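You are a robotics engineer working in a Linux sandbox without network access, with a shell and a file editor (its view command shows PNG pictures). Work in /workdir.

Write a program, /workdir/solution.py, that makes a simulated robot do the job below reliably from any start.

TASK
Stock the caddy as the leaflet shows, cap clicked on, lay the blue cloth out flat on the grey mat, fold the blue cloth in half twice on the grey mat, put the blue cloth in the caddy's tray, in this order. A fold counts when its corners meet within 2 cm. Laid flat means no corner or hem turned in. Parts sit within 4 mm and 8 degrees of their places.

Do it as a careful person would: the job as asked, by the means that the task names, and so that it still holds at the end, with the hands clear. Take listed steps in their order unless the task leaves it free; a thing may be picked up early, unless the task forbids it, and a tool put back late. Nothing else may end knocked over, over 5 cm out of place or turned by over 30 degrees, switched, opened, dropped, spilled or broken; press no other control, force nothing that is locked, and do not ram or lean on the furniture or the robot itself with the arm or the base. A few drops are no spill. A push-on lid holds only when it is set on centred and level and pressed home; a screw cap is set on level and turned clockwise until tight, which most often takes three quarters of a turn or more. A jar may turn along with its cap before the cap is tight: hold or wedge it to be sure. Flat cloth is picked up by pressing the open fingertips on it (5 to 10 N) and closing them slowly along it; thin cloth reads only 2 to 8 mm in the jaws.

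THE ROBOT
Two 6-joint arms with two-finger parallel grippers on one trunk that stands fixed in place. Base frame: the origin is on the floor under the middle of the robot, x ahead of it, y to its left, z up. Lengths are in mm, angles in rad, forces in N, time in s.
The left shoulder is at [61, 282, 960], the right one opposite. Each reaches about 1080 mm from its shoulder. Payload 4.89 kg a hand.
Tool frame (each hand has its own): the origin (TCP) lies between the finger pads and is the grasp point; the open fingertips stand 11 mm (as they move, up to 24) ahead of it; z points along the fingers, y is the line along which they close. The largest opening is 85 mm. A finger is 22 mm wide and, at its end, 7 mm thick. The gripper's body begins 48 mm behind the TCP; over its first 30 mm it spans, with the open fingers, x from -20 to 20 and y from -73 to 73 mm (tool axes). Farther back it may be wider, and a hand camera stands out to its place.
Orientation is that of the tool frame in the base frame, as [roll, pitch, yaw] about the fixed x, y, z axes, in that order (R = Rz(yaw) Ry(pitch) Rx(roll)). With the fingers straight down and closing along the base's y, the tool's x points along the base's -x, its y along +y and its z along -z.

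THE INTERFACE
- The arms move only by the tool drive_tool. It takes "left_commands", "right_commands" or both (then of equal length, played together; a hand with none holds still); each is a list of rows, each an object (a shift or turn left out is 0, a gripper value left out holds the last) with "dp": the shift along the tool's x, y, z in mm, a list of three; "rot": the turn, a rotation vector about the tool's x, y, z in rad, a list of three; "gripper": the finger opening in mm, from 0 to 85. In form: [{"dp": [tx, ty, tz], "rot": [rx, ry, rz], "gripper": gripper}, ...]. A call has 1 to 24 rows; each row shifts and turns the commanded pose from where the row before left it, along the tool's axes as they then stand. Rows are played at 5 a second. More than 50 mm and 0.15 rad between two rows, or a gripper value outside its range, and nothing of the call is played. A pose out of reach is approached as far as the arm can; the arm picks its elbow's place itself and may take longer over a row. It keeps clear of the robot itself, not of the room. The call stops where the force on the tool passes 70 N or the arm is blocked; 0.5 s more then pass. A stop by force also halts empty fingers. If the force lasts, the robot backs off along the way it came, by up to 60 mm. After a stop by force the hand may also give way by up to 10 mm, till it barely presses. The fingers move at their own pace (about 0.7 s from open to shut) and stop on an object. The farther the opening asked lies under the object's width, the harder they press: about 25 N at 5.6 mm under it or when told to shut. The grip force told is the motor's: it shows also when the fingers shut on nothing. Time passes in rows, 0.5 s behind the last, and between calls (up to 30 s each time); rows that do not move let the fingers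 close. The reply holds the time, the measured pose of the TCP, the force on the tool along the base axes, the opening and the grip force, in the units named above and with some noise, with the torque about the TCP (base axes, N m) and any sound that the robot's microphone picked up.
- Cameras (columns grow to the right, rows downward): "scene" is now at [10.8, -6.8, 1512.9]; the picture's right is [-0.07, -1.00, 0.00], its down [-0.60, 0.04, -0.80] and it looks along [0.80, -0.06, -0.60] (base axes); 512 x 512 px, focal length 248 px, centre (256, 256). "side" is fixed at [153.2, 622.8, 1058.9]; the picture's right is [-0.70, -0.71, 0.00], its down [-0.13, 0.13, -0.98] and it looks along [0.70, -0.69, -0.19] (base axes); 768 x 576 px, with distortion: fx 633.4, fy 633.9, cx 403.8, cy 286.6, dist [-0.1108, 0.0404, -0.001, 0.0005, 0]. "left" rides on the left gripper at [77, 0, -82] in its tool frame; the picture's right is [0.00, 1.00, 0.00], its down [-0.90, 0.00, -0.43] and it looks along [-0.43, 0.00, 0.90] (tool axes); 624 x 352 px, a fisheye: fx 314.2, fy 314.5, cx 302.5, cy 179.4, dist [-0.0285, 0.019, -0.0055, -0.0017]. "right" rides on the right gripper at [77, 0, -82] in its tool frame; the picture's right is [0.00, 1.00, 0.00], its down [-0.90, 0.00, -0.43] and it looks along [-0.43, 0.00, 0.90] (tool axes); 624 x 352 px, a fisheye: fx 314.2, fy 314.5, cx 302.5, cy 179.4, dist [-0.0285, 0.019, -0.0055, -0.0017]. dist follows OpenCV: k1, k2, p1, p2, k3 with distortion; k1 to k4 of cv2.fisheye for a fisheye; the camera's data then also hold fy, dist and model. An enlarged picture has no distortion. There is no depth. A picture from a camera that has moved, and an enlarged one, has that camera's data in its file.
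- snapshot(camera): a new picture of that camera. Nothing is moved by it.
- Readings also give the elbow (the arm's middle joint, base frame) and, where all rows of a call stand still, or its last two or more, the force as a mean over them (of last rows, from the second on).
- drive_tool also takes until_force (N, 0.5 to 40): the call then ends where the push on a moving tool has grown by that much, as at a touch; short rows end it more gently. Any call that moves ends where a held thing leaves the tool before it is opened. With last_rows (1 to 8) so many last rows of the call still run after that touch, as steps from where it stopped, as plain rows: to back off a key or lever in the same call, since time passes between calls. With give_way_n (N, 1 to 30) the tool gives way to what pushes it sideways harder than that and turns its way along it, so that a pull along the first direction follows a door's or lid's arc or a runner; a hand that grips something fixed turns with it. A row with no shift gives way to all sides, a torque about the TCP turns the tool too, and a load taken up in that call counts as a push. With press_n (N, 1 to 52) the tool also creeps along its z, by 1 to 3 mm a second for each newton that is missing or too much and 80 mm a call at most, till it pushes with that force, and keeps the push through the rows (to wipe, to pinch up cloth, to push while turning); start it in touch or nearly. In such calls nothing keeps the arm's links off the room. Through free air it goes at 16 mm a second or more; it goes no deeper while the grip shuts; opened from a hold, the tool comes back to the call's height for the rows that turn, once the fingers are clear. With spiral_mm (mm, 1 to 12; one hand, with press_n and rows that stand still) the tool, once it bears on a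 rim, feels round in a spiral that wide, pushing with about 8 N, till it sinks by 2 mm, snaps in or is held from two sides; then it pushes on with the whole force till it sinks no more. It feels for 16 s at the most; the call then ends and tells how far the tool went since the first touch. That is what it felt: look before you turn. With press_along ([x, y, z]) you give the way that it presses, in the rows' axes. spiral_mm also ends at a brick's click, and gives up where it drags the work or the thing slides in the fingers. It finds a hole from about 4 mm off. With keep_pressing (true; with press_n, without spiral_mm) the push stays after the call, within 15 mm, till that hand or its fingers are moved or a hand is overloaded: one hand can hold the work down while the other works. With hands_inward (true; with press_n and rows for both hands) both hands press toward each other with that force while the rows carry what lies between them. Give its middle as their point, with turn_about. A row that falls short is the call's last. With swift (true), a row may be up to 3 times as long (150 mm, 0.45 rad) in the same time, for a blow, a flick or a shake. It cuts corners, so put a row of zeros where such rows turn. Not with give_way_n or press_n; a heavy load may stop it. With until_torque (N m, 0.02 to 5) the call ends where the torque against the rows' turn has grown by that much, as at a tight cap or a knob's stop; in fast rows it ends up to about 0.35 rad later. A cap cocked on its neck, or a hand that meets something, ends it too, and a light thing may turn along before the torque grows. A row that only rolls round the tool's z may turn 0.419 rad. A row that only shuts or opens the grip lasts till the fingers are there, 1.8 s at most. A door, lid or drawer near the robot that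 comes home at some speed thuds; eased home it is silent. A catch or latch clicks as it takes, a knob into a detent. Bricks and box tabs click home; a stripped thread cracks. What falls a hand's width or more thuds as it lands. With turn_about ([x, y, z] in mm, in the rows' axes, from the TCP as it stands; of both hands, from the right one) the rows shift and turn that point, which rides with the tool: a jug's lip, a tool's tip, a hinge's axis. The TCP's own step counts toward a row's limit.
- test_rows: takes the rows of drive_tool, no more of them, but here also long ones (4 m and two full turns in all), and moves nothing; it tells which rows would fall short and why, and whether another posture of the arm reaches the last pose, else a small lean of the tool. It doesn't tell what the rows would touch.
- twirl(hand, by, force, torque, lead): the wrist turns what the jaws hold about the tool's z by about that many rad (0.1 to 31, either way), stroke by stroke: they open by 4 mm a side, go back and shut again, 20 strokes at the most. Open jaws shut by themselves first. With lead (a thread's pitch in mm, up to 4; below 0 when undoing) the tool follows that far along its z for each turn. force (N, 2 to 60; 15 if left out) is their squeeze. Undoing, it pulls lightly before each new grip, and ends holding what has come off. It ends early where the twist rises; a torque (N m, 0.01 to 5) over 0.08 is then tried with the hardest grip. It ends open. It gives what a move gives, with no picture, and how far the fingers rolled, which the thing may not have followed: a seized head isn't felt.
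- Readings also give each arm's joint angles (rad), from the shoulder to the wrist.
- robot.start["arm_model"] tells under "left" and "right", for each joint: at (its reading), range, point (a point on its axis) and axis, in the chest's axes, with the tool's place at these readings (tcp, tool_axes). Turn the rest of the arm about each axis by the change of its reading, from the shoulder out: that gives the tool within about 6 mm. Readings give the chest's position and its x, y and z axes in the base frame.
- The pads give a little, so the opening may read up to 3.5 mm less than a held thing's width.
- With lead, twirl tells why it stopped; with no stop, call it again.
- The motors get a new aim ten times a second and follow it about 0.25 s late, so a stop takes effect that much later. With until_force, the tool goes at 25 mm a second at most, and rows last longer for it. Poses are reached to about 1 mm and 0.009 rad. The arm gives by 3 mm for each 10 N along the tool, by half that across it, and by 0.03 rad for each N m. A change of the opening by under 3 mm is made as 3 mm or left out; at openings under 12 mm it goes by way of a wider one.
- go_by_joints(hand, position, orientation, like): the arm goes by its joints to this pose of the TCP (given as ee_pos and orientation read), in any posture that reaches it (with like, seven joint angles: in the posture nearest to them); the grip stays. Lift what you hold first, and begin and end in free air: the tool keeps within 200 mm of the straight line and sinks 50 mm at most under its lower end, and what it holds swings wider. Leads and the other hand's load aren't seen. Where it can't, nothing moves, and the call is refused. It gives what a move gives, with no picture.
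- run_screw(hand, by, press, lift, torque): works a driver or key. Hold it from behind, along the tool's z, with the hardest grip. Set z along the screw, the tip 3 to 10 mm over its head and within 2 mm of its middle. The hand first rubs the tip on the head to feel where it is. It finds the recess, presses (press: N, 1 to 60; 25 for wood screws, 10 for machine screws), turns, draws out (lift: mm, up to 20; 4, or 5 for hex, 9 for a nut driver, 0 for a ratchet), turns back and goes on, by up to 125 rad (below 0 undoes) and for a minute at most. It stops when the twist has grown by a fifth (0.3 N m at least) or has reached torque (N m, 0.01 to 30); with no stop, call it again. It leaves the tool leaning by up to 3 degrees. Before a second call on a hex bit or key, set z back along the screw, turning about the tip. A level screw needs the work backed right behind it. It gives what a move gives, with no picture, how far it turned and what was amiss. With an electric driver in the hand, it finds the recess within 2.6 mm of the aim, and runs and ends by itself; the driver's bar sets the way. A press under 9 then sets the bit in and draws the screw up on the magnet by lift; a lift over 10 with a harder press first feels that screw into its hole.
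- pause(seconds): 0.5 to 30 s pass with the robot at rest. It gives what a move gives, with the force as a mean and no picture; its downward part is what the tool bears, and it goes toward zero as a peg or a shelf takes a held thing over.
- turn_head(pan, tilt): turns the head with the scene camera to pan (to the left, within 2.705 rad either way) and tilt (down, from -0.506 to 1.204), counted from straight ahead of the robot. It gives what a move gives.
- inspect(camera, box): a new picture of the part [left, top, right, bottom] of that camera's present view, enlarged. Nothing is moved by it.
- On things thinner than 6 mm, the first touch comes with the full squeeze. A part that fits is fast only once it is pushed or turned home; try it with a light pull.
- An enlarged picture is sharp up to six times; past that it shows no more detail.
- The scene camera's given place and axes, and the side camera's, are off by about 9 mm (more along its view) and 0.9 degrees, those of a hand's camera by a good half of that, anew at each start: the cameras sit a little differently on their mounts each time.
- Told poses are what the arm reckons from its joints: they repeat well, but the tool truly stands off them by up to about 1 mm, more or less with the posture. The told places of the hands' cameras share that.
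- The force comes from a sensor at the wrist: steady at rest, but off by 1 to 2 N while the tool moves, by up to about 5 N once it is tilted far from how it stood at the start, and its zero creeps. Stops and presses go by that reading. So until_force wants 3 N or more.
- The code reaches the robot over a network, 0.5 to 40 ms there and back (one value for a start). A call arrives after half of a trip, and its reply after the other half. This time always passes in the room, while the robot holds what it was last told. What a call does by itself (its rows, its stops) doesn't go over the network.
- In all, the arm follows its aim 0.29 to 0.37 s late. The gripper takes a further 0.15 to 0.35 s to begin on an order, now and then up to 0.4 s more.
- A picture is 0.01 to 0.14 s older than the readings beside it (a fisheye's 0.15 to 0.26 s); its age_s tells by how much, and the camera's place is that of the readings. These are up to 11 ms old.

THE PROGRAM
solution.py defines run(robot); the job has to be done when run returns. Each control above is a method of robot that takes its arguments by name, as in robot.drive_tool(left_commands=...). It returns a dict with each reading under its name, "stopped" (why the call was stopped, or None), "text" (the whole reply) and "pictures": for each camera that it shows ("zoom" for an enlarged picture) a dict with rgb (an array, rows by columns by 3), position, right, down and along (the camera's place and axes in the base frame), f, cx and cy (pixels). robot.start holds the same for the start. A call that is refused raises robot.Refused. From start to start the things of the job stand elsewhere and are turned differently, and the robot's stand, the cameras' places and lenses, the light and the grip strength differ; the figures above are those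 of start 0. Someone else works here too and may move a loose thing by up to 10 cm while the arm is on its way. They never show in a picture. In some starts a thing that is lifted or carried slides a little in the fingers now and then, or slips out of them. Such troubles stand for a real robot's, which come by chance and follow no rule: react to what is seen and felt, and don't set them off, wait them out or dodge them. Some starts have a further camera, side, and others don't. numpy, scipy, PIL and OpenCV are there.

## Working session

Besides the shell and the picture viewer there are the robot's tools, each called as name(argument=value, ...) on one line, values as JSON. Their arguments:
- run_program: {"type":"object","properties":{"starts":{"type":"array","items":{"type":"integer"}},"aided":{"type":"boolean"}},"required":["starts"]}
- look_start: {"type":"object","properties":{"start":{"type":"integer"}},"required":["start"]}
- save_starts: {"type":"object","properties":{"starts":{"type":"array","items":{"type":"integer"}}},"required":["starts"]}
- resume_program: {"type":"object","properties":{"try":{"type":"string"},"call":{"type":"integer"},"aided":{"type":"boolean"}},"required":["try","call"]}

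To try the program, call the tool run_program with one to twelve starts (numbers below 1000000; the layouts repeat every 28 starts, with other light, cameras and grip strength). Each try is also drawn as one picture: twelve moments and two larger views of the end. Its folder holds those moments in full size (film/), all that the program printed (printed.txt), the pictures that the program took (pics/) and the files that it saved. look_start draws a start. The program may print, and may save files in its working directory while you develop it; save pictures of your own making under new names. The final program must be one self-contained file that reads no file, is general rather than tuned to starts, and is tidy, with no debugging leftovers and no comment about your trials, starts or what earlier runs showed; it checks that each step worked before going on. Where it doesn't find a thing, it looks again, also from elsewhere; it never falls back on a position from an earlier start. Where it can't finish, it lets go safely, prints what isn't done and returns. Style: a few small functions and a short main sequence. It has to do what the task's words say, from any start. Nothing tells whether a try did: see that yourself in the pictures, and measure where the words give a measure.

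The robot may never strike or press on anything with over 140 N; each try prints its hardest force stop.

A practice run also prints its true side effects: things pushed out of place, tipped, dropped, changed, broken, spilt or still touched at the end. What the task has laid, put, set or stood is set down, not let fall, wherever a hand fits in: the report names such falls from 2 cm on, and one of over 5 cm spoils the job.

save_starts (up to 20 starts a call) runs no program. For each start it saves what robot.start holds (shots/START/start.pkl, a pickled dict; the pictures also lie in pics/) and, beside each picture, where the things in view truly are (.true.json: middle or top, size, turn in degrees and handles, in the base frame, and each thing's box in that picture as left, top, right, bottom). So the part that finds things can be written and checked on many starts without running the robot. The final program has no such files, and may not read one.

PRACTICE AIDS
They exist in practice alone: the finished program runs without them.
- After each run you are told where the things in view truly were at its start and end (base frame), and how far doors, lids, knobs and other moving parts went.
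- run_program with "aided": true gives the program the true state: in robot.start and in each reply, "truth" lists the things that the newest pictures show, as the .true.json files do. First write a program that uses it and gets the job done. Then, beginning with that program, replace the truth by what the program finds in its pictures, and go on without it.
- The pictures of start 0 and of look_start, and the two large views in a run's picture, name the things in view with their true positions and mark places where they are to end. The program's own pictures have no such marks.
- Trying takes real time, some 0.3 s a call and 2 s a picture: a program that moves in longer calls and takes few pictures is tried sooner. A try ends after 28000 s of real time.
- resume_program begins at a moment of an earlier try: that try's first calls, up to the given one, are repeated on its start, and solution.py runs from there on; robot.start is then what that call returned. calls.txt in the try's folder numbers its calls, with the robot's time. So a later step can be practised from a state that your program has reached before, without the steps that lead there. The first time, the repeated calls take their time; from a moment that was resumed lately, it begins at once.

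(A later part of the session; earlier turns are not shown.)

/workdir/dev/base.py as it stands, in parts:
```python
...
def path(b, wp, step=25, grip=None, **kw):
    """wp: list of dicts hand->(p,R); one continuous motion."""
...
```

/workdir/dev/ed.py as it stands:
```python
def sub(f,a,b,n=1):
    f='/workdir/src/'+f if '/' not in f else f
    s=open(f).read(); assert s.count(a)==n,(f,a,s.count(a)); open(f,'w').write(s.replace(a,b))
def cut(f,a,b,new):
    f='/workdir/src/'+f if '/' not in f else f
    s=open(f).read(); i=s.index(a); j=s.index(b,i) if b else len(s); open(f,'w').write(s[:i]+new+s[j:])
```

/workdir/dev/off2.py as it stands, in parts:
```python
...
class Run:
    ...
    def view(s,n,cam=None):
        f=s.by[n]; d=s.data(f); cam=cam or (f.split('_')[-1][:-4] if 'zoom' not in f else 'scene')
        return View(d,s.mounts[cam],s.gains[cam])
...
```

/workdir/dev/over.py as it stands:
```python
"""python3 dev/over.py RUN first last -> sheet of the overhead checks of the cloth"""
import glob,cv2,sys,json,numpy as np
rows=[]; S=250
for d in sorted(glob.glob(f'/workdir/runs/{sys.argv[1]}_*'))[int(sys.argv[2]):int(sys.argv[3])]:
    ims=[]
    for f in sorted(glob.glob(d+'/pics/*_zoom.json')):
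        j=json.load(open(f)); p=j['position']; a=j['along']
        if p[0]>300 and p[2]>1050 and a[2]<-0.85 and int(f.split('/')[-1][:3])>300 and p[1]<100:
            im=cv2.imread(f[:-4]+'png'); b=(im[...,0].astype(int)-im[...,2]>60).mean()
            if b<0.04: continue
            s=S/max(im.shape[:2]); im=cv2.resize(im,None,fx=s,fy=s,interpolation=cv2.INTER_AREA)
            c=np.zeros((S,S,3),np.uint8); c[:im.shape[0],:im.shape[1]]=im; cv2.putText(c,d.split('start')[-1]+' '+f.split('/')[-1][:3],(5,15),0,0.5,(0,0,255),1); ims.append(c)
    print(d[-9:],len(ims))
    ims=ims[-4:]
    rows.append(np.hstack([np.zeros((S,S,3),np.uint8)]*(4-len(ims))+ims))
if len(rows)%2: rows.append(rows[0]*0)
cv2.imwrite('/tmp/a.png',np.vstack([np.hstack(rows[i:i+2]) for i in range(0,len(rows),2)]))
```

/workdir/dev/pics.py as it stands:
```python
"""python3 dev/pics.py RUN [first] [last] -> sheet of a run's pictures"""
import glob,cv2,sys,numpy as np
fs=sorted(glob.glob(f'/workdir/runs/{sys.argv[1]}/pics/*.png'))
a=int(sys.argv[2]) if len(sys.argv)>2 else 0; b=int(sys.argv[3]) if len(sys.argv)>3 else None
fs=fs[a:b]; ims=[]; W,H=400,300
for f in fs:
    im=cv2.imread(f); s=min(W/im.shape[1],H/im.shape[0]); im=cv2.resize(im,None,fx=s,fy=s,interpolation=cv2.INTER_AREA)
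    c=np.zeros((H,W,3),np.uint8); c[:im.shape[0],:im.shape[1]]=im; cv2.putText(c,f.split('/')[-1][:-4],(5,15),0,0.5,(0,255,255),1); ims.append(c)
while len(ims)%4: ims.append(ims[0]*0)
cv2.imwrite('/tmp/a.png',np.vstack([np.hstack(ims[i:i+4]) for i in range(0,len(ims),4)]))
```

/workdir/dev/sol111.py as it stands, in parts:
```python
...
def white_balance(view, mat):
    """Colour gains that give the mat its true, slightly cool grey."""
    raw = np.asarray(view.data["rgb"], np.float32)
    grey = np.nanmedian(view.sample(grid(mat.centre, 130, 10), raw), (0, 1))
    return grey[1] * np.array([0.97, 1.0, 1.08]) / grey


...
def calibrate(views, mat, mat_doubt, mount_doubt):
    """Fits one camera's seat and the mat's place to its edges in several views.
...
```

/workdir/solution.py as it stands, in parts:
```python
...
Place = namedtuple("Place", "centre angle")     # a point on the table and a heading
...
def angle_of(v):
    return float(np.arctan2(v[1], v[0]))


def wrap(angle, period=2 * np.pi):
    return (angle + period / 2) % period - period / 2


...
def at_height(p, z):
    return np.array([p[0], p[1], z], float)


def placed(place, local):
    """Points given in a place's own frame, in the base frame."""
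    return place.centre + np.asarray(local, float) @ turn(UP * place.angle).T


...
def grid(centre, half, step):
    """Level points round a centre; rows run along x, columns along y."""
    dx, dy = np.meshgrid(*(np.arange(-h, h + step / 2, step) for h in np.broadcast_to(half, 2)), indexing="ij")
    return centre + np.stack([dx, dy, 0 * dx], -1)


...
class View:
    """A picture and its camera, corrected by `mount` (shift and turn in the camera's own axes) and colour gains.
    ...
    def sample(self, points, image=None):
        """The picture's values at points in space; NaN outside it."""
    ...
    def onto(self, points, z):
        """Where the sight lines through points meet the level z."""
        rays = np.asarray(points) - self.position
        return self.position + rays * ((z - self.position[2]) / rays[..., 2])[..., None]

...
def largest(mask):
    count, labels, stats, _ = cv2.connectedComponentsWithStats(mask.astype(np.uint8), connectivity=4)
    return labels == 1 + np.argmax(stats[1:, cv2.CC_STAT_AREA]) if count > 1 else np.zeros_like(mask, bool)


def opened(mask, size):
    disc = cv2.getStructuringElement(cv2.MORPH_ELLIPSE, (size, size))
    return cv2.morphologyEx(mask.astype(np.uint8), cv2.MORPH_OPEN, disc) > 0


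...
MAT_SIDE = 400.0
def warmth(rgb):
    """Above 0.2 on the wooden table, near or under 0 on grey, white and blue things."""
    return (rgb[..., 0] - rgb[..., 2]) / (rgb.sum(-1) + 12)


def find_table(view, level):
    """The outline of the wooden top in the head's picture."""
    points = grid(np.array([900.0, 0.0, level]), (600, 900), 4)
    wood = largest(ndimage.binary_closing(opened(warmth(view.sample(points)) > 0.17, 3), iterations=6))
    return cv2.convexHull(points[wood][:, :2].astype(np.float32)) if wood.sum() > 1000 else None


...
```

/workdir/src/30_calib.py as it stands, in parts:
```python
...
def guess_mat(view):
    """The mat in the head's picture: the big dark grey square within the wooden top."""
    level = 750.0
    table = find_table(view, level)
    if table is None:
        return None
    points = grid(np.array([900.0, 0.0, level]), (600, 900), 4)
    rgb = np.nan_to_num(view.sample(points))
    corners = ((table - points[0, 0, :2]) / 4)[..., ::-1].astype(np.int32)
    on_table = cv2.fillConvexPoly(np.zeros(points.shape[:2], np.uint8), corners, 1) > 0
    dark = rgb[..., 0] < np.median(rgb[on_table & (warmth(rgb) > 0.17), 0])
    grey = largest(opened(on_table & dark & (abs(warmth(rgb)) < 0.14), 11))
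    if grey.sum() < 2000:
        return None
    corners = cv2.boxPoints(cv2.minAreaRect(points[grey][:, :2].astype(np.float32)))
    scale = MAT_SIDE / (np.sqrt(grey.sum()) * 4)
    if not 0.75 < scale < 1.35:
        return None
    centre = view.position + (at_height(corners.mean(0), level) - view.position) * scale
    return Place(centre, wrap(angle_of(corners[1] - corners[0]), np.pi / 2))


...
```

View /tmp/a.png

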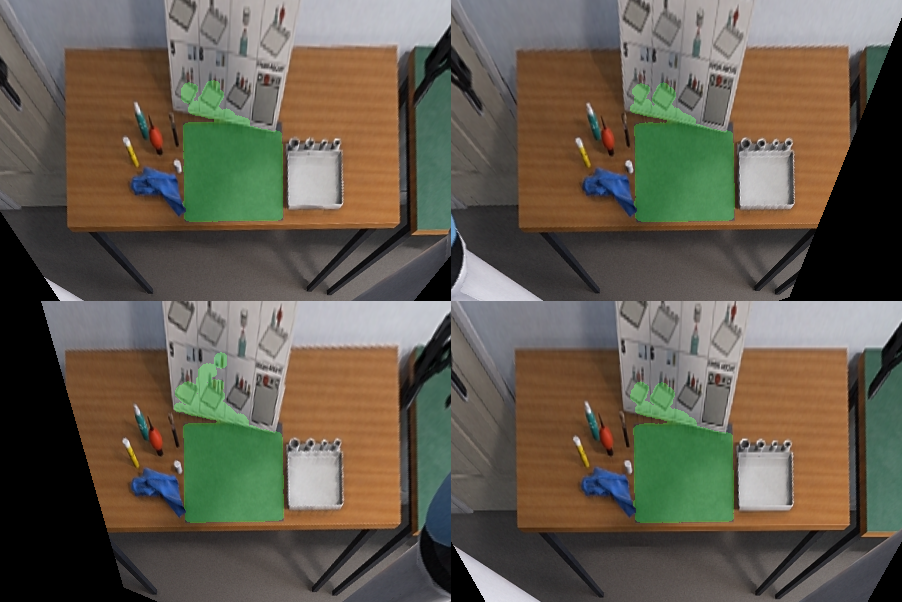

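```bash
cd /workdir; sed -n '/^def opened/,/^$/p;/^def tones/,/^$/p;/^def painted/,/^$/p' src/*.py; grep -n "PAINT" -A10 src/40_parts.py | head -40; cat > /tmp/gm2.py <<'PY'
import sys,json,glob,re,os; sys.path.insert(0,'/workdir')
import numpy as np, cv2, solution as S
from solution import *
from PIL import Image
from multiprocessing import Pool
def load(p):
    d=json.load(open(p[:-4]+'.json')); d['rgb']=np.array(Image.open(p).convert('RGB')); return d
def guess(view,size,top):
    level = 750.0
    table = find_table(view, level)
    if table is None: return None
    points = grid(np.array([900.0, 0.0, level]), (600, 900), 4)
    rgb = np.nan_to_num(view.sample(points))
    corners = ((table - points[0, 0, :2]) / 4)[..., ::-1].astype(np.int32)
    on_table = cv2.fillConvexPoly(np.zeros(points.shape[:2], np.uint8), corners, 1) > 0
    dark = rgb[..., 0] < np.median(rgb[on_table & (warmth(rgb) > 0.17), 0])
    grey = largest(opened(on_table & dark & (abs(warmth(rgb)) < 0.14), 11))
    if grey.sum() < 2000: return None
    if size: grey = largest(opened(grey & (rgb[..., 1] < top*np.median(rgb[grey, 1])), size))
    if grey.sum() < 2000: return None
    corners = cv2.boxPoints(cv2.minAreaRect(points[grey][:, :2].astype(np.float32)))
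    scale = MAT_SIDE / (np.sqrt(grey.sum()) * 4)
    if not 0.75 < scale < 1.35: return None
    centre = view.position + (at_height(corners.mean(0), level) - view.position) * scale
    return Place(centre, wrap(angle_of(corners[1] - corners[0]), np.pi / 2))
seen={}
for d in sorted(glob.glob('runs/*start*')):
    n=int(d.split('start')[1])
    c=sorted(glob.glob(d+'/pics/00[3-6]_scene.png'))
    if c and os.path.exists(d+'/calls.txt') and abs(json.load(open(c[0][:-4]+'.json'))['along'][2]+0.66)<0.01: seen[n]=c[0]
V=[(0,9),(11,1.45),(21,1.45),(21,1.3),(21,9),(31,1.6)]
def f(n):
    d=load(seen[n]); v=View(d,np.zeros(6),np.ones(3)); r=[]
    for size,top in V:
        m=guess(v,size,top)
        if m is None: r.append([999,999]); continue
        # error on the mat's outline as seen
        cs=np.array([placed(m,(a,b,0)) for a in(-200,200) for b in (-200,200)])
        tr=np.array([[825+a,-50+b,740.] for a in(-200,200) for b in (-200,200)])
        e=v.onto(cs,740)-tr; e=e[:,:2]
        r.append([abs(e).max(),abs(e-e.mean(0)).max()])
    return r
with Pool(8) as p: R=np.array(p.map(f,list(seen)))
N=np.array(list(seen)); print(len(N))
for k,v in enumerate(V):
    o=np.argsort(-R[:,k,0])[:6]; o2=np.argsort(-R[:,k,1])[:5]
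    print(v,'median',np.median(R[:,k],0).round(),[(int(N[i]),round(R[i,k,0])) for i in o],[(int(N[i]),round(R[i,k,1])) for i in o2])
PY
time python3 /tmp/gm2.py; nproc
```

```text
def opened(mask, size):
    disc = cv2.getStructuringElement(cv2.MORPH_ELLIPSE, (size, size))
    return cv2.morphologyEx(mask.astype(np.uint8), cv2.MORPH_OPEN, disc) > 0
# ---------------------------------------------------------------- the robot

def tones(rgb):
    """Red against green, blue against green, and brightness, all as logarithms."""
    r, g, b = np.moveaxis(np.log(rgb + 4), -1, 0)
    return r - g, b - g, np.log(rgb.sum(-1) + 12)

def painted(paint, rgb):
    red, blue, _ = tones(rgb)
    if paint == "teal":
        return ramp(red, -0.2, -0.5) * ramp(blue, 0.35, 0.15)
    if paint == "blue":
        return ramp(blue - red, 0.35, 0.6) * ramp(blue, 0.12, 0.24)
    if paint == "red":
        return ramp(red, 0.7, 1.05)
    if paint == "yellow":
        return ramp(-blue - 1.5 * red, 0.2, 0.6) * ramp(red, -0.3, -0.15)
    if paint == "white":
        return ramp(abs(red), 0.3, 0.15) * ramp(abs(blue), 0.35, 0.2)
    return ramp(abs(red - 0.15), 0.55, 0.35) * ramp(blue, 0.45, 0.25)

160
(0, 9) median [19.  4.] [(77123, 232), (931711, 157), (49220, 103), (1027, 95), (400, 81), (407, 63)] [(77123, 59), (931711, 47), (1027, 27), (15, 21), (1036, 20)]
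(11, 1.45) median [19.  4.] [(77123, 148), (931711, 69), (407, 65), (1036, 62), (296, 55), (85938, 50)] [(15, 23), (77123, 22), (1036, 21), (111, 19), (349567, 19)]
(21, 1.45) median [20.  4.] [(407, 66), (1036, 56), (349567, 56), (85938, 51), (296, 51), (5013, 50)] [(349567, 32), (15, 24), (407, 19), (111, 19), (1036, 17)]
(21, 1.3) median [21.  5.] [(296, 69), (407, 67), (15, 60), (5010, 59), (1036, 58), (349567, 56)] [(15, 42), (111, 33), (349567, 32), (296, 29), (5010, 28)]
(21, 9) median [19.  4.] [(1027, 89), (49220, 77), (407, 64), (349567, 56), (1036, 55), (77123, 52)] [(349567, 32), (1027, 23), (15, 23), (407, 19), (1036, 17)]
(31, 1.6) median [21.  5.] [(349567, 67), (407, 65), (1036, 59), (85938, 55), (296, 53), (5013, 50)] [(349567, 42), (15, 25), (407, 20), (1036, 18), (1014, 17)]
2
real	0m28.237s
user	0m45.974s
sys	0m8.575s
```

```bash
cd /workdir; python3 - <<'PY'
s=open('/tmp/gm2.py').read()
s=s[:s.index('V=[(0,9)')]+'''
V=[(0,9,1),(21,1.5,1),(21,1.5,2)]
def f(n):
    d=load(seen[n]); v=View(d,np.zeros(6),np.ones(3)); r=[]
    k=int(os.path.basename(seen[n])[:3]); z=os.path.dirname(seen[n])+'/%03d_zoom.png'%(k+1)
    if not os.path.exists(z): return [[0,0,0]]*len(V)
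    for size,top,rep in V:
        m=guess(v,size,top)
        if m is None: r.append([0,999,999]); continue
        view=View(load(z),np.zeros(6),white_balance(v,m))
        for _ in range(rep): _, m, support = calibrate([view], m, [100, 100, 50, 0.3], (3, 0.005))
        e=m.centre-[825,-50,740]
        r.append([support,abs(e[:2]).max(),abs(e[2])])
    return r
with Pool(2) as p: R=np.array(p.map(f,list(seen)))
N=np.array(list(seen)); ok=R[:,0].any(1); R=R[ok]; N=N[ok]; print(len(N))
for k,v in enumerate(V):
    print(v,'median',np.median(R[:,k],0).round())
    for j,sg in ((0,1),(1,-1),(2,-1)): print('    ',[(int(N[i]),round(R[i,k,j])) for i in np.argsort(sg*R[:,k,j])[:7]])
'''
open('/tmp/gm3.py','w').write(s)
PY
time OMP_NUM_THREADS=1 timeout 400 python3 /tmp/gm3.py; python3 dev/over.py 111 0 12
```

```text
159
(0, 9, 1) median [132.   9.   6.]
     [(1027, 49), (931711, 51), (77123, 52), (49220, 54), (400, 67), (5027, 100), (407, 100)]
     [(77123, 162), (931711, 143), (1027, 140), (400, 48), (40496, 32), (49220, 31), (5000, 27)]
     [(555019, 28), (1036, 27), (85938, 25), (2, 21), (20, 20), (407, 20), (23, 20)]
(21, 1.5, 1) median [132.   9.   6.]
     [(407, 100), (5027, 100), (349567, 100), (15, 101), (1023, 101), (405, 107), (1036, 108)]
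     [(40496, 32), (5, 27), (5000, 27), (5002, 23), (13, 22), (105, 22), (5013, 22)]
     [(555019, 28), (1036, 27), (85938, 25), (2, 21), (20, 20), (407, 20), (23, 20)]
(21, 1.5, 2) median [132.   9.   6.]
     [(407, 100), (5027, 100), (349567, 100), (15, 101), (1023, 102), (405, 107), (1036, 108)]
     [(40496, 32), (5, 27), (5000, 27), (5002, 23), (13, 22), (105, 22), (5013, 22)]
     [(555019, 28), (1036, 27), (85938, 24), (2, 21), (20, 20), (23, 20), (407, 19)]
art403438 4
tart40496 4
art444894 4
tart49220 0
art560508 4
art630157 4
art633669 4
art780195 4
art852581 4
art916854 4
art926408 4
art931711 4
real	0m54.136s
user	1m40.614s
sys	0m4.024s
```

View /tmp/a.png

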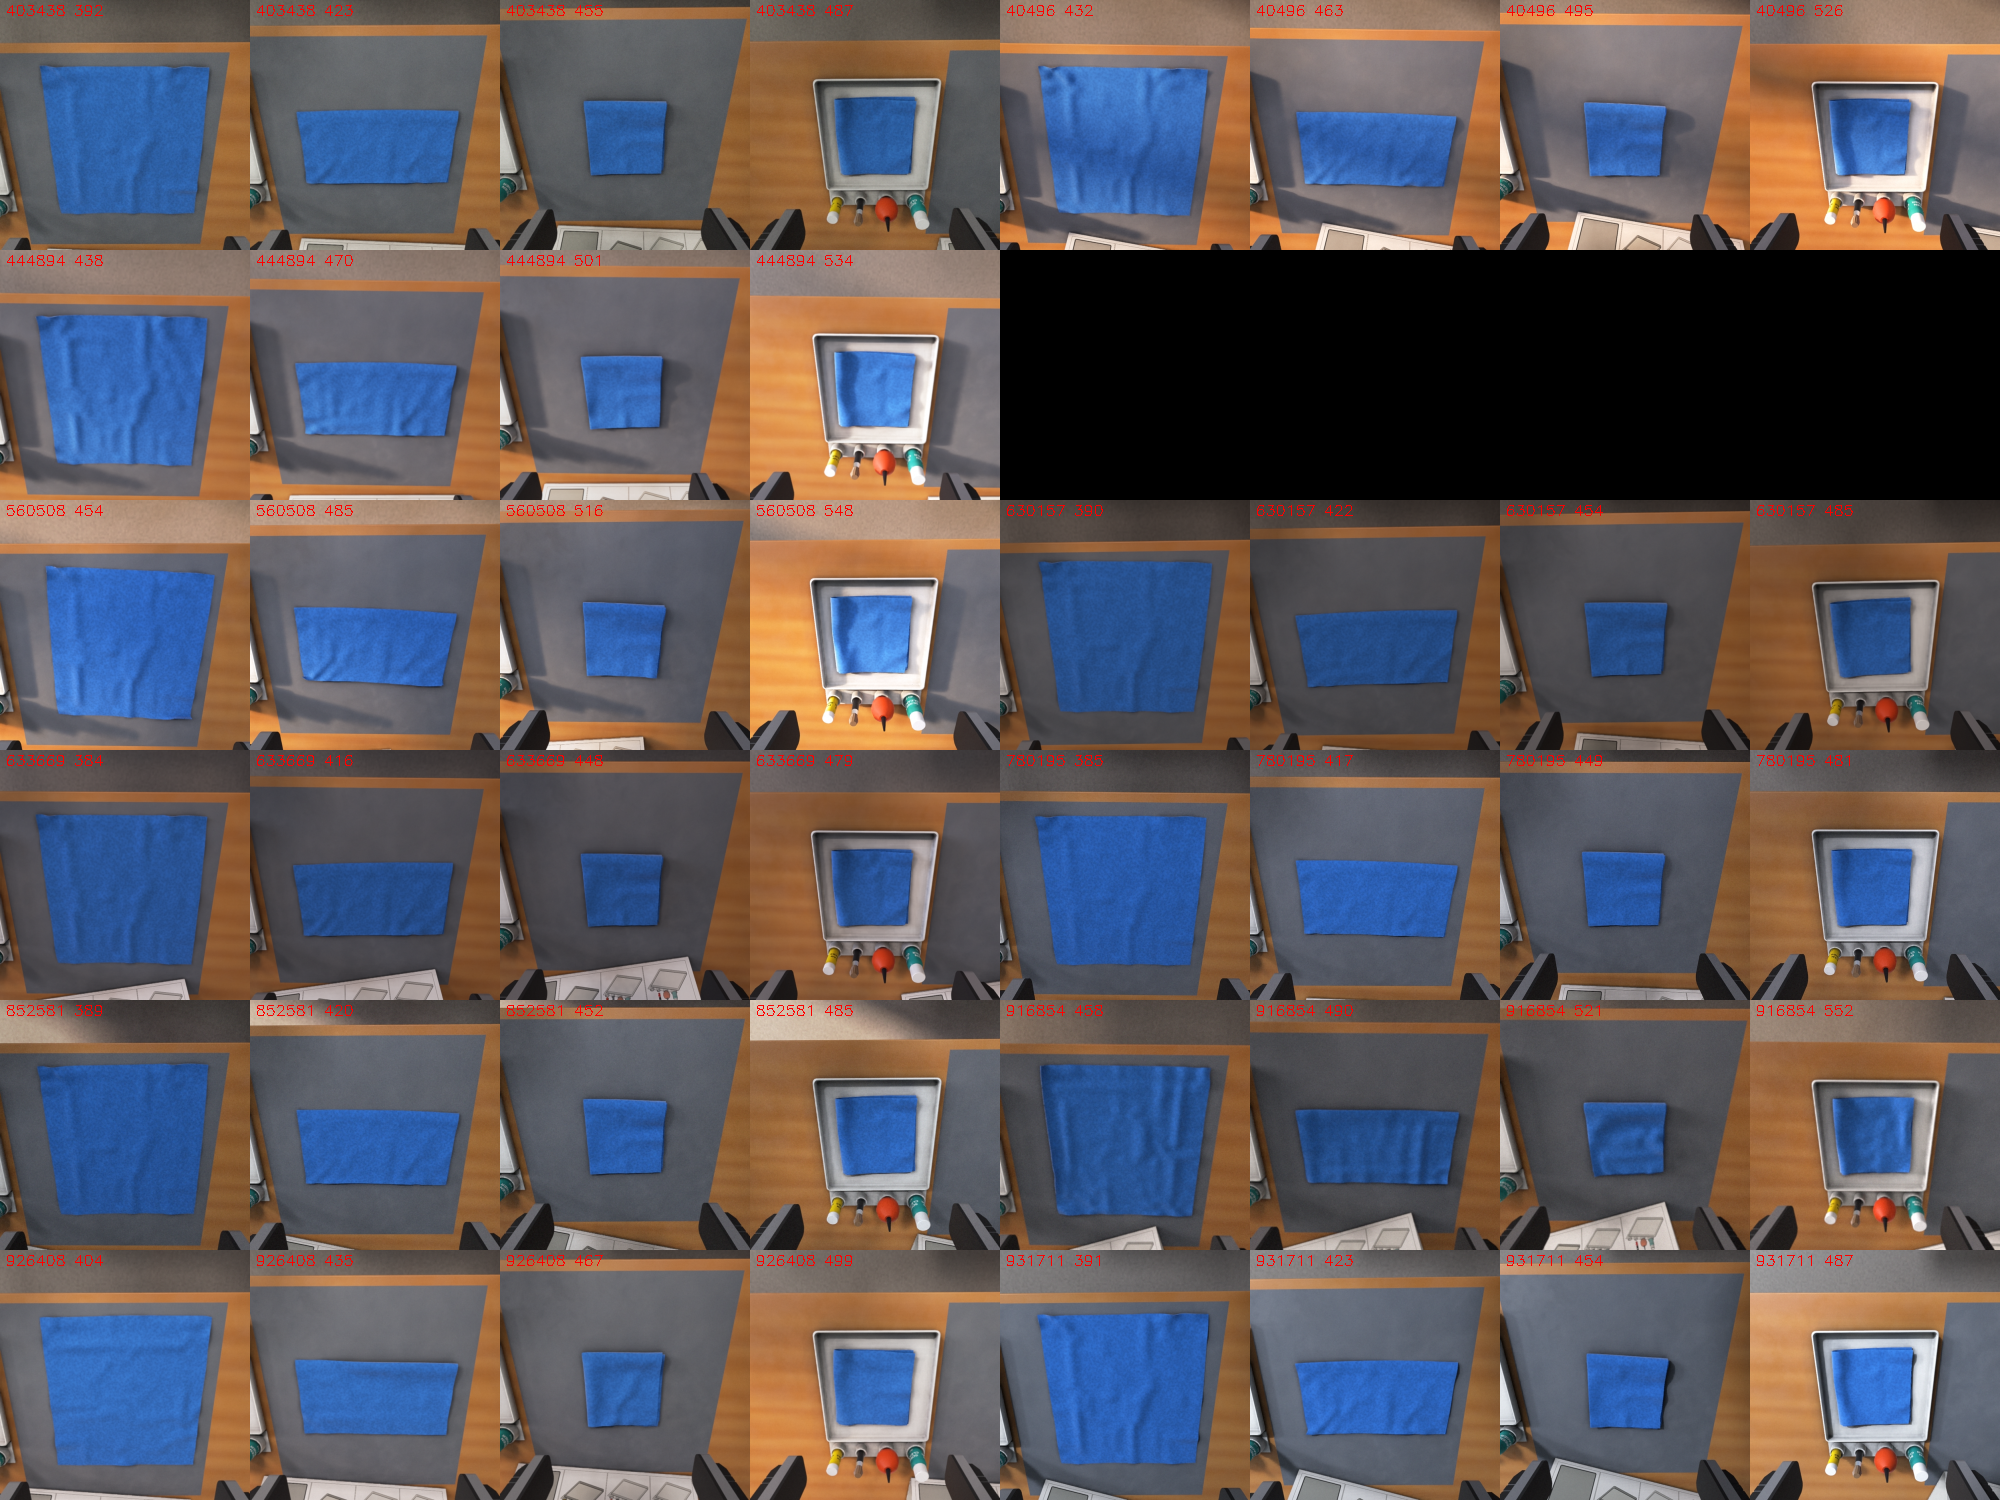

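```bash
cd /workdir; python3 - <<'PY'
import sys; sys.path.insert(0,'dev')
from ed import sub
sub('src/30_calib.py','''    if grey.sum() < 2000:
        return None
''','''    if grey.any():
        grey = largest(opened(grey & (rgb[..., 1] < 1.5 * np.median(rgb[grey, 1])), 21))
    if grey.sum() < 2000:
        return None
''')
sub('src/30_calib.py','''the big dark grey square within the wooden top."""''','''the big dark grey square within the wooden top, less what is
    lighter or narrow beside it, such as the leaflet in shade."""''')
PY
cat src/80_fold.py; python3 dev/pics.py 111_start916854 440 560
```

```text
# ---------------------------------------------------------------- folding the cloth

def fold_lengths(room, quad, layers):
    """How far ahead each hand carries the gripped side, with a little more for the way round the crease.
    Raised edges look farther off than they are, so the lengths seen are drawn toward what the cloth's size gives."""
    lengths = past_edge(room, quad[::3]) + past_edge(room, quad[1:3]).mean()
    return lengths + 8 - np.clip(0.8 * (lengths[:3 - layers].mean() - (CLOTH_SIDE - 2 * OVERHANG)), -5, 14)


def overshoot(quad, across):
    """How far one half of a fold reaches past the other, going by the lengths of sides that run across its crease."""
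    return 2 * sides_of(quad)[across].max() - CLOTH_SIDE


def fold(rig, room, layers):
    """Turns the cloth's near half over like a page; tells whether it has come out neatly on the mat.
    On a strip the right hand goes as the left, which has the loose corners."""
    lean = 0.25 * (layers - 1)
    taken = take_at_edge(rig, room, layers, lean)
    if taken is None:
        return False
    (quad, tips), ways = taken, {}
    ahead, left = axes_of(quad)
    for hand, far, length in zip(HANDS, quad[::3], fold_lengths(room, quad, layers)):
        way = far - (INSET * SIDE[hand] + 5 * (layers - 1)) * left + 5 * layers * UP - tips[hand]
        ways[hand] = ways["left"] if ways and layers > 1 else way + (length - way @ ahead) * ahead
    arc = [({hand: tips[hand] + (1 - np.cos(t)) / 2 * way + 0.36 * np.sin(t) * (way @ ahead) * UP for hand, way in ways.items()},
            ahead, TILT * max(0, 1 - t / 2)) for t in np.linspace(0, np.pi, 13)[1:]]
    room.cloth = quad[::3].mean(0) - CLOTH_SIDE / 4 * ahead
    if not lay_hem(rig, room, arc, lean):
        return False
    errors, quad = deviation(rig, room, 2 * layers)
    across = [1, 3] if layers == 1 else [0]
    return errors.max() < 12 + 2 * layers and overshoot(quad, across) < 15 and on_mat(room, quad)


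def tray_way(room):
    """The way of the packet's crease in over the tray's left wall."""
    return [({"right": placed(room.caddy, (-5, y, z))}, heading(room.caddy.angle - np.pi / 2), 0)
            for y, z in ((190, 160), (135, 143), (90, 132), (45, 98), (-15, 45), (-48, FLOOR + 7))]


def put_in_tray(rig, room):
    """Lifts the packet by its crease and lays it in the tray; tells whether it lies there neatly."""
    survey_caddy(rig, room)
    taken = take_at_edge(rig, room, 4)
    if taken is None:
        return False
    quad, tips = taken
    rig.follow(*(hem_poses(*stop, 0) for stop in peeled(tips, axes_of(quad)[0], 165) + tray_way(room)[:1]), step=14)
    follow_caddy(rig, room)
    room.cloth = room.caddy.centre
    if not lay_hem(rig, room, tray_way(room)):
        return False
    errors, quad = deviation(rig, room, 4)
    return (errors.max() < 16 and overshoot(quad, [3]) < 21
            and abs((quad - room.caddy.centre) @ turn(UP * room.caddy.angle)).max() < TRAY_SIDE / 2)Traceback (most recent call last):
  File "/workdir/dev/pics.py", line 10, in <module>
    cv2.imwrite('/tmp/a.png',np.vstack([np.hstack(ims[i:i+4]) for i in range(0,len(ims),4)]))
                             ~~~~~~~~~^^^^^^^^^^^^^^^^^^^^^^^^^^^^^^^^^^^^^^^^^^^^^^^^^^^^^^
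    return _nx.concatenate(arrs, 0, dtype=dtype, casting=casting)
           ~~~~~~~~~~~~~~~^^^^^^^^^^^^^^^^^^^^^^^^^^^^^^^^^^^^^^^
ValueError: need at least one array to concatenate
```

View /tmp/a.png

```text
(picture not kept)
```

```bash
cd /workdir; cat dev/pics.py; ls runs/111_start916854/pics/*.png | wc -l; ls runs/111_start916854/pics | grep png | tail -60 | tr '\n' ' '; python3 dev/pics.py 111_start916854 -48 -16; cat src/78_flat.py src/90_main.py
```

```text
"""python3 dev/pics.py RUN [first] [last] -> sheet of a run's pictures"""
import glob,cv2,sys,numpy as np
fs=sorted(glob.glob(f'/workdir/runs/{sys.argv[1]}/pics/*.png'))
a=int(sys.argv[2]) if len(sys.argv)>2 else 0; b=int(sys.argv[3]) if len(sys.argv)>3 else None
fs=fs[a:b]; ims=[]; W,H=400,300
for f in fs:
    im=cv2.imread(f); s=min(W/im.shape[1],H/im.shape[0]); im=cv2.resize(im,None,fx=s,fy=s,interpolation=cv2.INTER_AREA)
    c=np.zeros((H,W,3),np.uint8); c[:im.shape[0],:im.shape[1]]=im; cv2.putText(c,f.split('/')[-1][:-4],(5,15),0,0.5,(0,255,255),1); ims.append(c)
while len(ims)%4: ims.append(ims[0]*0)
cv2.imwrite('/tmp/a.png',np.vstack([np.hstack(ims[i:i+4]) for i in range(0,len(ims),4)]))
101
203_right.png 214_zoom.png 218_left.png 219_zoom.png 236_zoom.png 240_right.png 241_zoom.png 249_right.png 253_right.png 254_right.png 262_zoom.png 266_left.png 267_zoom.png 284_zoom.png 287_right.png 288_zoom.png 297_right.png 300_right.png 301_right.png 311_zoom.png 312_zoom.png 313_zoom.png 316_zoom.png 317_zoom.png 337_zoom.png 341_zoom.png 342_zoom.png 362_zoom.png 365_zoom.png 366_zoom.png 388_zoom.png 391_zoom.png 392_zoom.png 413_zoom.png 416_zoom.png 427_zoom.png 430_zoom.png 431_zoom.png 441_zoom.png 458_zoom.png 460_zoom.png 464_zoom.png 465_zoom.png 475_zoom.png 490_zoom.png 492_zoom.png 495_zoom.png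 496_zoom.png 506_zoom.png 521_zoom.png 523_zoom.png 524_zoom.png 527_zoom.png 537_zoom.png 544_right.png 552_zoom.png 554_zoom.png 555_zoom.png 556_zoom.png 557_zoom.png # ---------------------------------------------------------------- laying the cloth flat

def shift_of(view, corner):
    """How far a corner of the cloth lies from where it was seen, by a close view; None if it is no longer there."""
    outline = cloth_outline(view, corner.p, 60)
    if outline is None:
        return None
    near = outline[np.linalg.norm(outline - corner.p, axis=1) < 25]
    depth = (near - corner.p) @ corner.inward
    trace("corner", corner.p[:2], len(near) and near[np.argmin(depth)] - corner.p)
    if not len(near) or depth.min() < -20:
        return None
    return near[depth < depth.min() + 1].mean(0) - corner.p


def pinch_corners(rig, room, corners, pinches):
    """Pinches the cloth with both hands, if a close look shows that the corners next to them have not moved."""
    views = hover(rig, room, pinches)
    shifts = {hand: views and shift_of(views[hand], corner) for hand, corner in corners.items()}
    if any(shift is None for shift in shifts.values()):
        return False
    return pinch_up(rig, room, {hand: pinch._replace(p=pinch.p + np.clip(shifts.get(hand, 0), -4, 4)) for hand, pinch in pinches.items()})


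def hem_grips(outline, reach=130):
    """The outline's tips, the likeliest true corner first, each with two points just inside the edge that runs
    from it: one next to it and one further on."""
    hull, middle = cv2.convexHull(outline[:, :2].astype(np.float32)), outline.mean(0)
    grips = []
    for tip in corners_of(outline, 2.6):
        for way in (1, -1):
            ring = np.roll(outline, -tip.index, 0)[::way]
            far = np.argmax(np.linalg.norm(ring - tip.p, axis=1) > reach)
            if 8 < far < len(ring) - 9:
                points = [ring[k] + 12 * np.cross(UP, way * unit(ring[k + 8] - ring[k - 8])) for k in (11, far)]
                fault = 40 * tip.angle - np.linalg.norm(tip.p - middle) + np.mean([within(hull, p) for p in ring[:far + 8]])
                grips.append((fault, tip, *points, way))
    return [grip[1:] for grip in sorted(grips, key=lambda grip: grip[0])]


def stretch(rig, most):
    """Draws the hands apart till the cloth is taut between them."""
    way = unit(tip_of(rig, "left") - tip_of(rig, "right")) * (most - span_of(rig)) / 2
    rig.follow({hand: Pose(rig.pose(hand).p + SIDE[hand] * way, rig.pose(hand).R) for hand in HANDS}, step=1.8, until_force=3)
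    trace("stretch", span_of(rig), most)
    rig.drive({hand: [shift_row(rig, hand, -1.5 * SIDE[hand] * unit(way))] for hand in HANDS})


def draw_out(rig, pinches, swing, stops, sway):
    """Lifts the pinched cloth, turns it by an angle, stretches it and lays it down along stops, the hands
    keeping a part of their sway; tells whether they still hold it."""
    if not lift(rig, HANDS, 170):
        return False
    start, end = at_height(tip_of(rig, "left") + tip_of(rig, "right"), 2 * stops[0][2]) / 2, stops[0]
    way = [turned(rig, pinches, start + t * (end - start) + 25 * UP, t * swing, 1 + t * (sway - 1)) for t in (0.25, 0.5, 0.75, 1)]
    if not sweep(rig, *way):
        return False
    stretch(rig, CLOTH_SIDE - 28)
    return sweep(rig, *(turned(rig, way[-1], p) for p in stops))


def bring_back(rig, room, outline):
    """Picks the cloth up with whichever hand gets at it, and lets it down on the mat."""
    middle = outline.mean(0)
    for p in [middle, *(middle + 0.7 * (outline[::20] - middle))]:
        for hand in HANDS if p[1] > 0 else HANDS[::-1]:
            pinches = {hand: Pinch(p, 0.0)}
            if within(outline[:, :2].astype(np.float32), p) > 12 and pinch_pose(room, hand, pinches[hand]):
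                if hover(rig, room, pinches) and pinch_up(rig, room, pinches):
                    lift(rig, [hand], CLOTH_SIDE)
                return give_up(rig, room, [hand])


def open_out(rig, room, outline):
    """Lifts the cloth by a corner and by one of its hems, so that the other hem hangs free, and lays it down with
    that hem to one side. Returns where the corner was laid, or None."""
    for tip, corner, edge, way in hem_grips(outline):
        left, right = sorted((corner, edge), key=lambda p: -p[1])
        hand, angle = "left" if corner is left else "right", angle_of(left - right) - np.pi / 2
        yaws = {h: np.clip(OUTWARD[h] + angle, -2.6, 2.6) for h in HANDS}
        pinches = {h: Pinch(p, yaws[h], 0.4 * heading(yaws[h])) for h, p in zip(HANDS, (left, right))}
        if all(pinch_pose(room, *item) for item in pinches.items()) and \
                all(np.linalg.norm(tip.p - p) > 45 for p in room.tried):
            break
    else:
        room.tried = []
        return bring_back(rig, room, outline)
    room.tried.append(tip.p)
    if pinch_corners(rig, room, {hand: tip}, pinches):
        final, away = room.mat.angle - SIDE[hand] * 0.12, way * SIDE[hand] < 0
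        travel = heading(final) * (1 if away else -1)
        room.cloth = placed(room.mat, (-45, 38, 0))
        stops = laying_way(room, room.cloth + 115 * travel, travel, CLOTH_SIDE - 20, None if away else 50)
        if draw_out(rig, pinches, final - angle, stops, 1):
            room.tried, laid = [], at_height(tip_of(rig, hand), room.level)
            release(rig, room, HANDS, 26 * travel)
            return laid + 26 * travel + turn(UP * (final - angle)) @ (tip.p - corner)
    return give_up(rig, room, HANDS)


def corner_pinches(hem):
    """Pinches next to a hem's corners, their ridges along it; where one hand stands behind the other, both lean ahead."""
    along = unit(hem["left"].p - hem["right"].p)
    yaws = {hand: OUTWARD[hand] + wrap(angle_of(along) - np.pi / 2) for hand in HANDS}
    return {hand: Pinch(corner.p - 18 * SIDE[hand] * along + 24 * np.cross(UP, along),
                        yaws[hand] if abs(yaws[hand]) < 2.3 else wrap(yaws[hand] + np.pi), 0.5 * along[0] * along)
            for hand, corner in hem.items()}


def spread(rig, room, hem):
    """Lifts the cloth by the corners of a hem and draws it over the table's edge onto the mat, that hem leading."""
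    pinches = corner_pinches(hem)
    if pinch_corners(rig, room, hem, pinches):
        travel, swing = heading(room.mat.angle), wrap(room.mat.angle + np.pi / 2 - angle_of(hem["left"].p - hem["right"].p))
        room.cloth = placed(room.mat, (-36, 26, 0))
        if draw_out(rig, pinches, swing, laying_way(room, room.cloth + travel * (CLOTH_SIDE / 2 - 48), travel, CLOTH_SIDE - 40), 0):
            return release(rig, room, HANDS, 38 * travel)
    give_up(rig, room, HANDS)


def lay_over(rig, room):
    """Takes the open cloth by its near hem and draws it over the table's edge onto the mat, the other side up."""
    taken = take_at_edge(rig, room, 1)
    if taken is None:
        return False
    tips, ahead, room.cloth = taken[1], heading(room.edge.angle), placed(room.mat, (-36, 26, 0))
    middle = (tips["left"] + tips["right"]) / 2
    way = laying_way(room, room.cloth + (CLOTH_SIDE / 2 - 22) * ahead, ahead, CLOTH_SIDE - 20, landing=[(0, 5)])
    way = [({hand: p + tip - middle for hand, tip in tips.items()}, ahead, 0.12) for p in way]
    return lay_hem(rig, room, peeled(tips, ahead, CLOTH_SIDE) + way)


def brush_corners(rig, room, quad, depths):
    """Brushes dog-ears of given depths outward, with the fingertips just over the cloth."""
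    for k in np.flatnonzero(depths):
        hand, outward, reach = HANDS[k // 2], unit(quad[k] - quad.mean(0)), max(48, 2 * depths[k] + 20)
        pinches = {hand: Pinch(quad[k] - reach * outward, OUTWARD[hand])}
        rest(rig, HANDS[1 - k // 2])
        if pinch_pose(room, hand, Pinch(quad[k] - 12 * outward, OUTWARD[hand]), 0) and hover(rig, room, pinches):
            if touch_down(rig, room, pinches, 0, 3):
                rig.drive({hand: [shift_row(rig, hand, 3.5 * UP), {}, {}]})
                rig.drive({hand: [shift_row(rig, hand, 3.4 * outward)] * int(3 + reach / 3.4)})
            lift_off(rig, room, [hand])


def lies_flat(rig, room, allowed):
    """Tells whether the cloth lies square on the mat, once its dog-ears have been brushed out.
    One at a near corner would curl up again on top of the fold, so that doesn't count as flat."""
    errors, quad = deviation(rig, room, 1)
    near = errors[1:3].max()
    if 6.5 < errors.max() < 40:
        brush_corners(rig, room, quad, errors * (errors > 6.5))
        errors, quad = deviation(rig, room, 1)
    return max(near, errors.max()) < allowed and on_mat(room, quad)


def open_hems(outline, quad, strays):
    """The hems of a cloth that lies open, the one with the neatest corners first; of equal ones, a side hem."""
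    corners = []
    for p in quad:
        inward = unit(quad.mean(0) - p)
        depth = (outline - p) @ inward
        corners.append(Corner(outline[depth < depth.min() + 1].mean(0), inward, np.pi / 2, np.argmin(depth)))
    faults = np.maximum(strays, 5) + np.roll(np.maximum(strays, 5), -1) + 3 * unit(np.roll(quad, -1, 0) - quad)[:, 1]
    return [{"right": corners[k], "left": corners[(k + 1) % 4]} for k in np.argsort(faults)]


def within_reach(room, hem):
    return (unit(hem["left"].p - hem["right"].p)[1] > -0.35
            and all(pinch_pose(room, *item) for item in corner_pinches(hem).items()))


def lay_flat(rig, room):
    """Works on the cloth till it lies open and square on the mat, with no corner or hem turned in.
    Where a move changes nothing, or spreading it doesn't straighten its near hem, another move is tried."""
    laid, last, stuck, spreads, share, allowed = None, 0, 0, 0, 0, 7
    for _ in range(30):
        outline = see_cloth(rig, room)
        quad, strays = quad_of(outline, room.edge.angle)
        trace("state", area_of(outline) / CLOTH_SIDE ** 2, sides_of(quad), strays)
        before, share = share, area_of(outline) / CLOTH_SIDE ** 2
        stuck, last = (stuck + 1) * int(abs(quad - last).max() < 6), quad
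        if laid is not None and abs(share - before) < 0.04:
            room.tried.append(laid)
        near_hem_is_fit = sides_of(quad)[1] > 0.93 * CLOTH_SIDE and strays[1:3].max() < (40 if spreads else 16)
        if share > 0.8 and near_hem_is_fit and (spreads or not stuck):
            brush_corners(rig, room, quad, strays * (strays >= 16) * [0, 1, 1, 0])
            if lay_over(rig, room):
                if lies_flat(rig, room, allowed):
                    return
                last, allowed = 0, min(allowed + 0.7, 11)
            spreads = 0
            continue
        hems = open_hems(outline, quad, strays) if share > 0.8 else free_hems(outline, laid)
        hems = [hem for hem in hems if within_reach(room, hem) and spreads < 4][max(stuck - 1, 0):]
        spreads = (spreads + 1) * (share > 0.8 and bool(hems))
        laid = spread(rig, room, hems[0]) if hems else open_out(rig, room, outline)
    raise Trouble("the cloth doesn't lie flat")
# ---------------------------------------------------------------- the job

def stow_cloth(rig, room):
    """Lays the cloth flat, folds it twice and puts it in the tray; begins anew where a step comes out badly."""
    for _ in range(4):
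        lay_flat(rig, room)
        if fold(rig, room, 1) and fold(rig, room, 2) and put_in_tray(rig, room):
            return
    raise Trouble("the cloth doesn't stay neatly folded")


def check_caddy(rig, room):
    """Looks once more at each part in its place; the cap stands for the cleaner under it."""
    for part in LEAFLET_ORDER[1:]:
        if not is_home(rig, room, part):
            raise Trouble("the " + part.name + " is not seen in its place")


def withdraw(rig):
    """Sets down whatever the hands still hold, and takes them clear."""
    for hand in HANDS:
        if rig.squeeze(hand) > 5 and rig.width(hand) > 1:
            rig.move(hand, raised(rig.pose(hand), -350), step=5, until_force=5)
            rig.grip([hand], min(85, rig.width(hand) + 20))
    rest(rig, *HANDS)


def run(robot):
    rig = Rig(Spy(robot))
    steps = [("stocking the caddy", stock_caddy),
             ("laying out, folding and stowing the cloth", stow_cloth),
             ("the last check of the parts", check_caddy)]
    try:
        room = get_bearings(rig)
        while steps:
            steps[0][1](rig, room)
            steps.pop(0)
    except (Trouble, robot.Refused) as trouble:
        print(f"Stopped: {trouble}. Not done:", "; ".join(name for name, _ in steps))
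    withdraw(rig)
```

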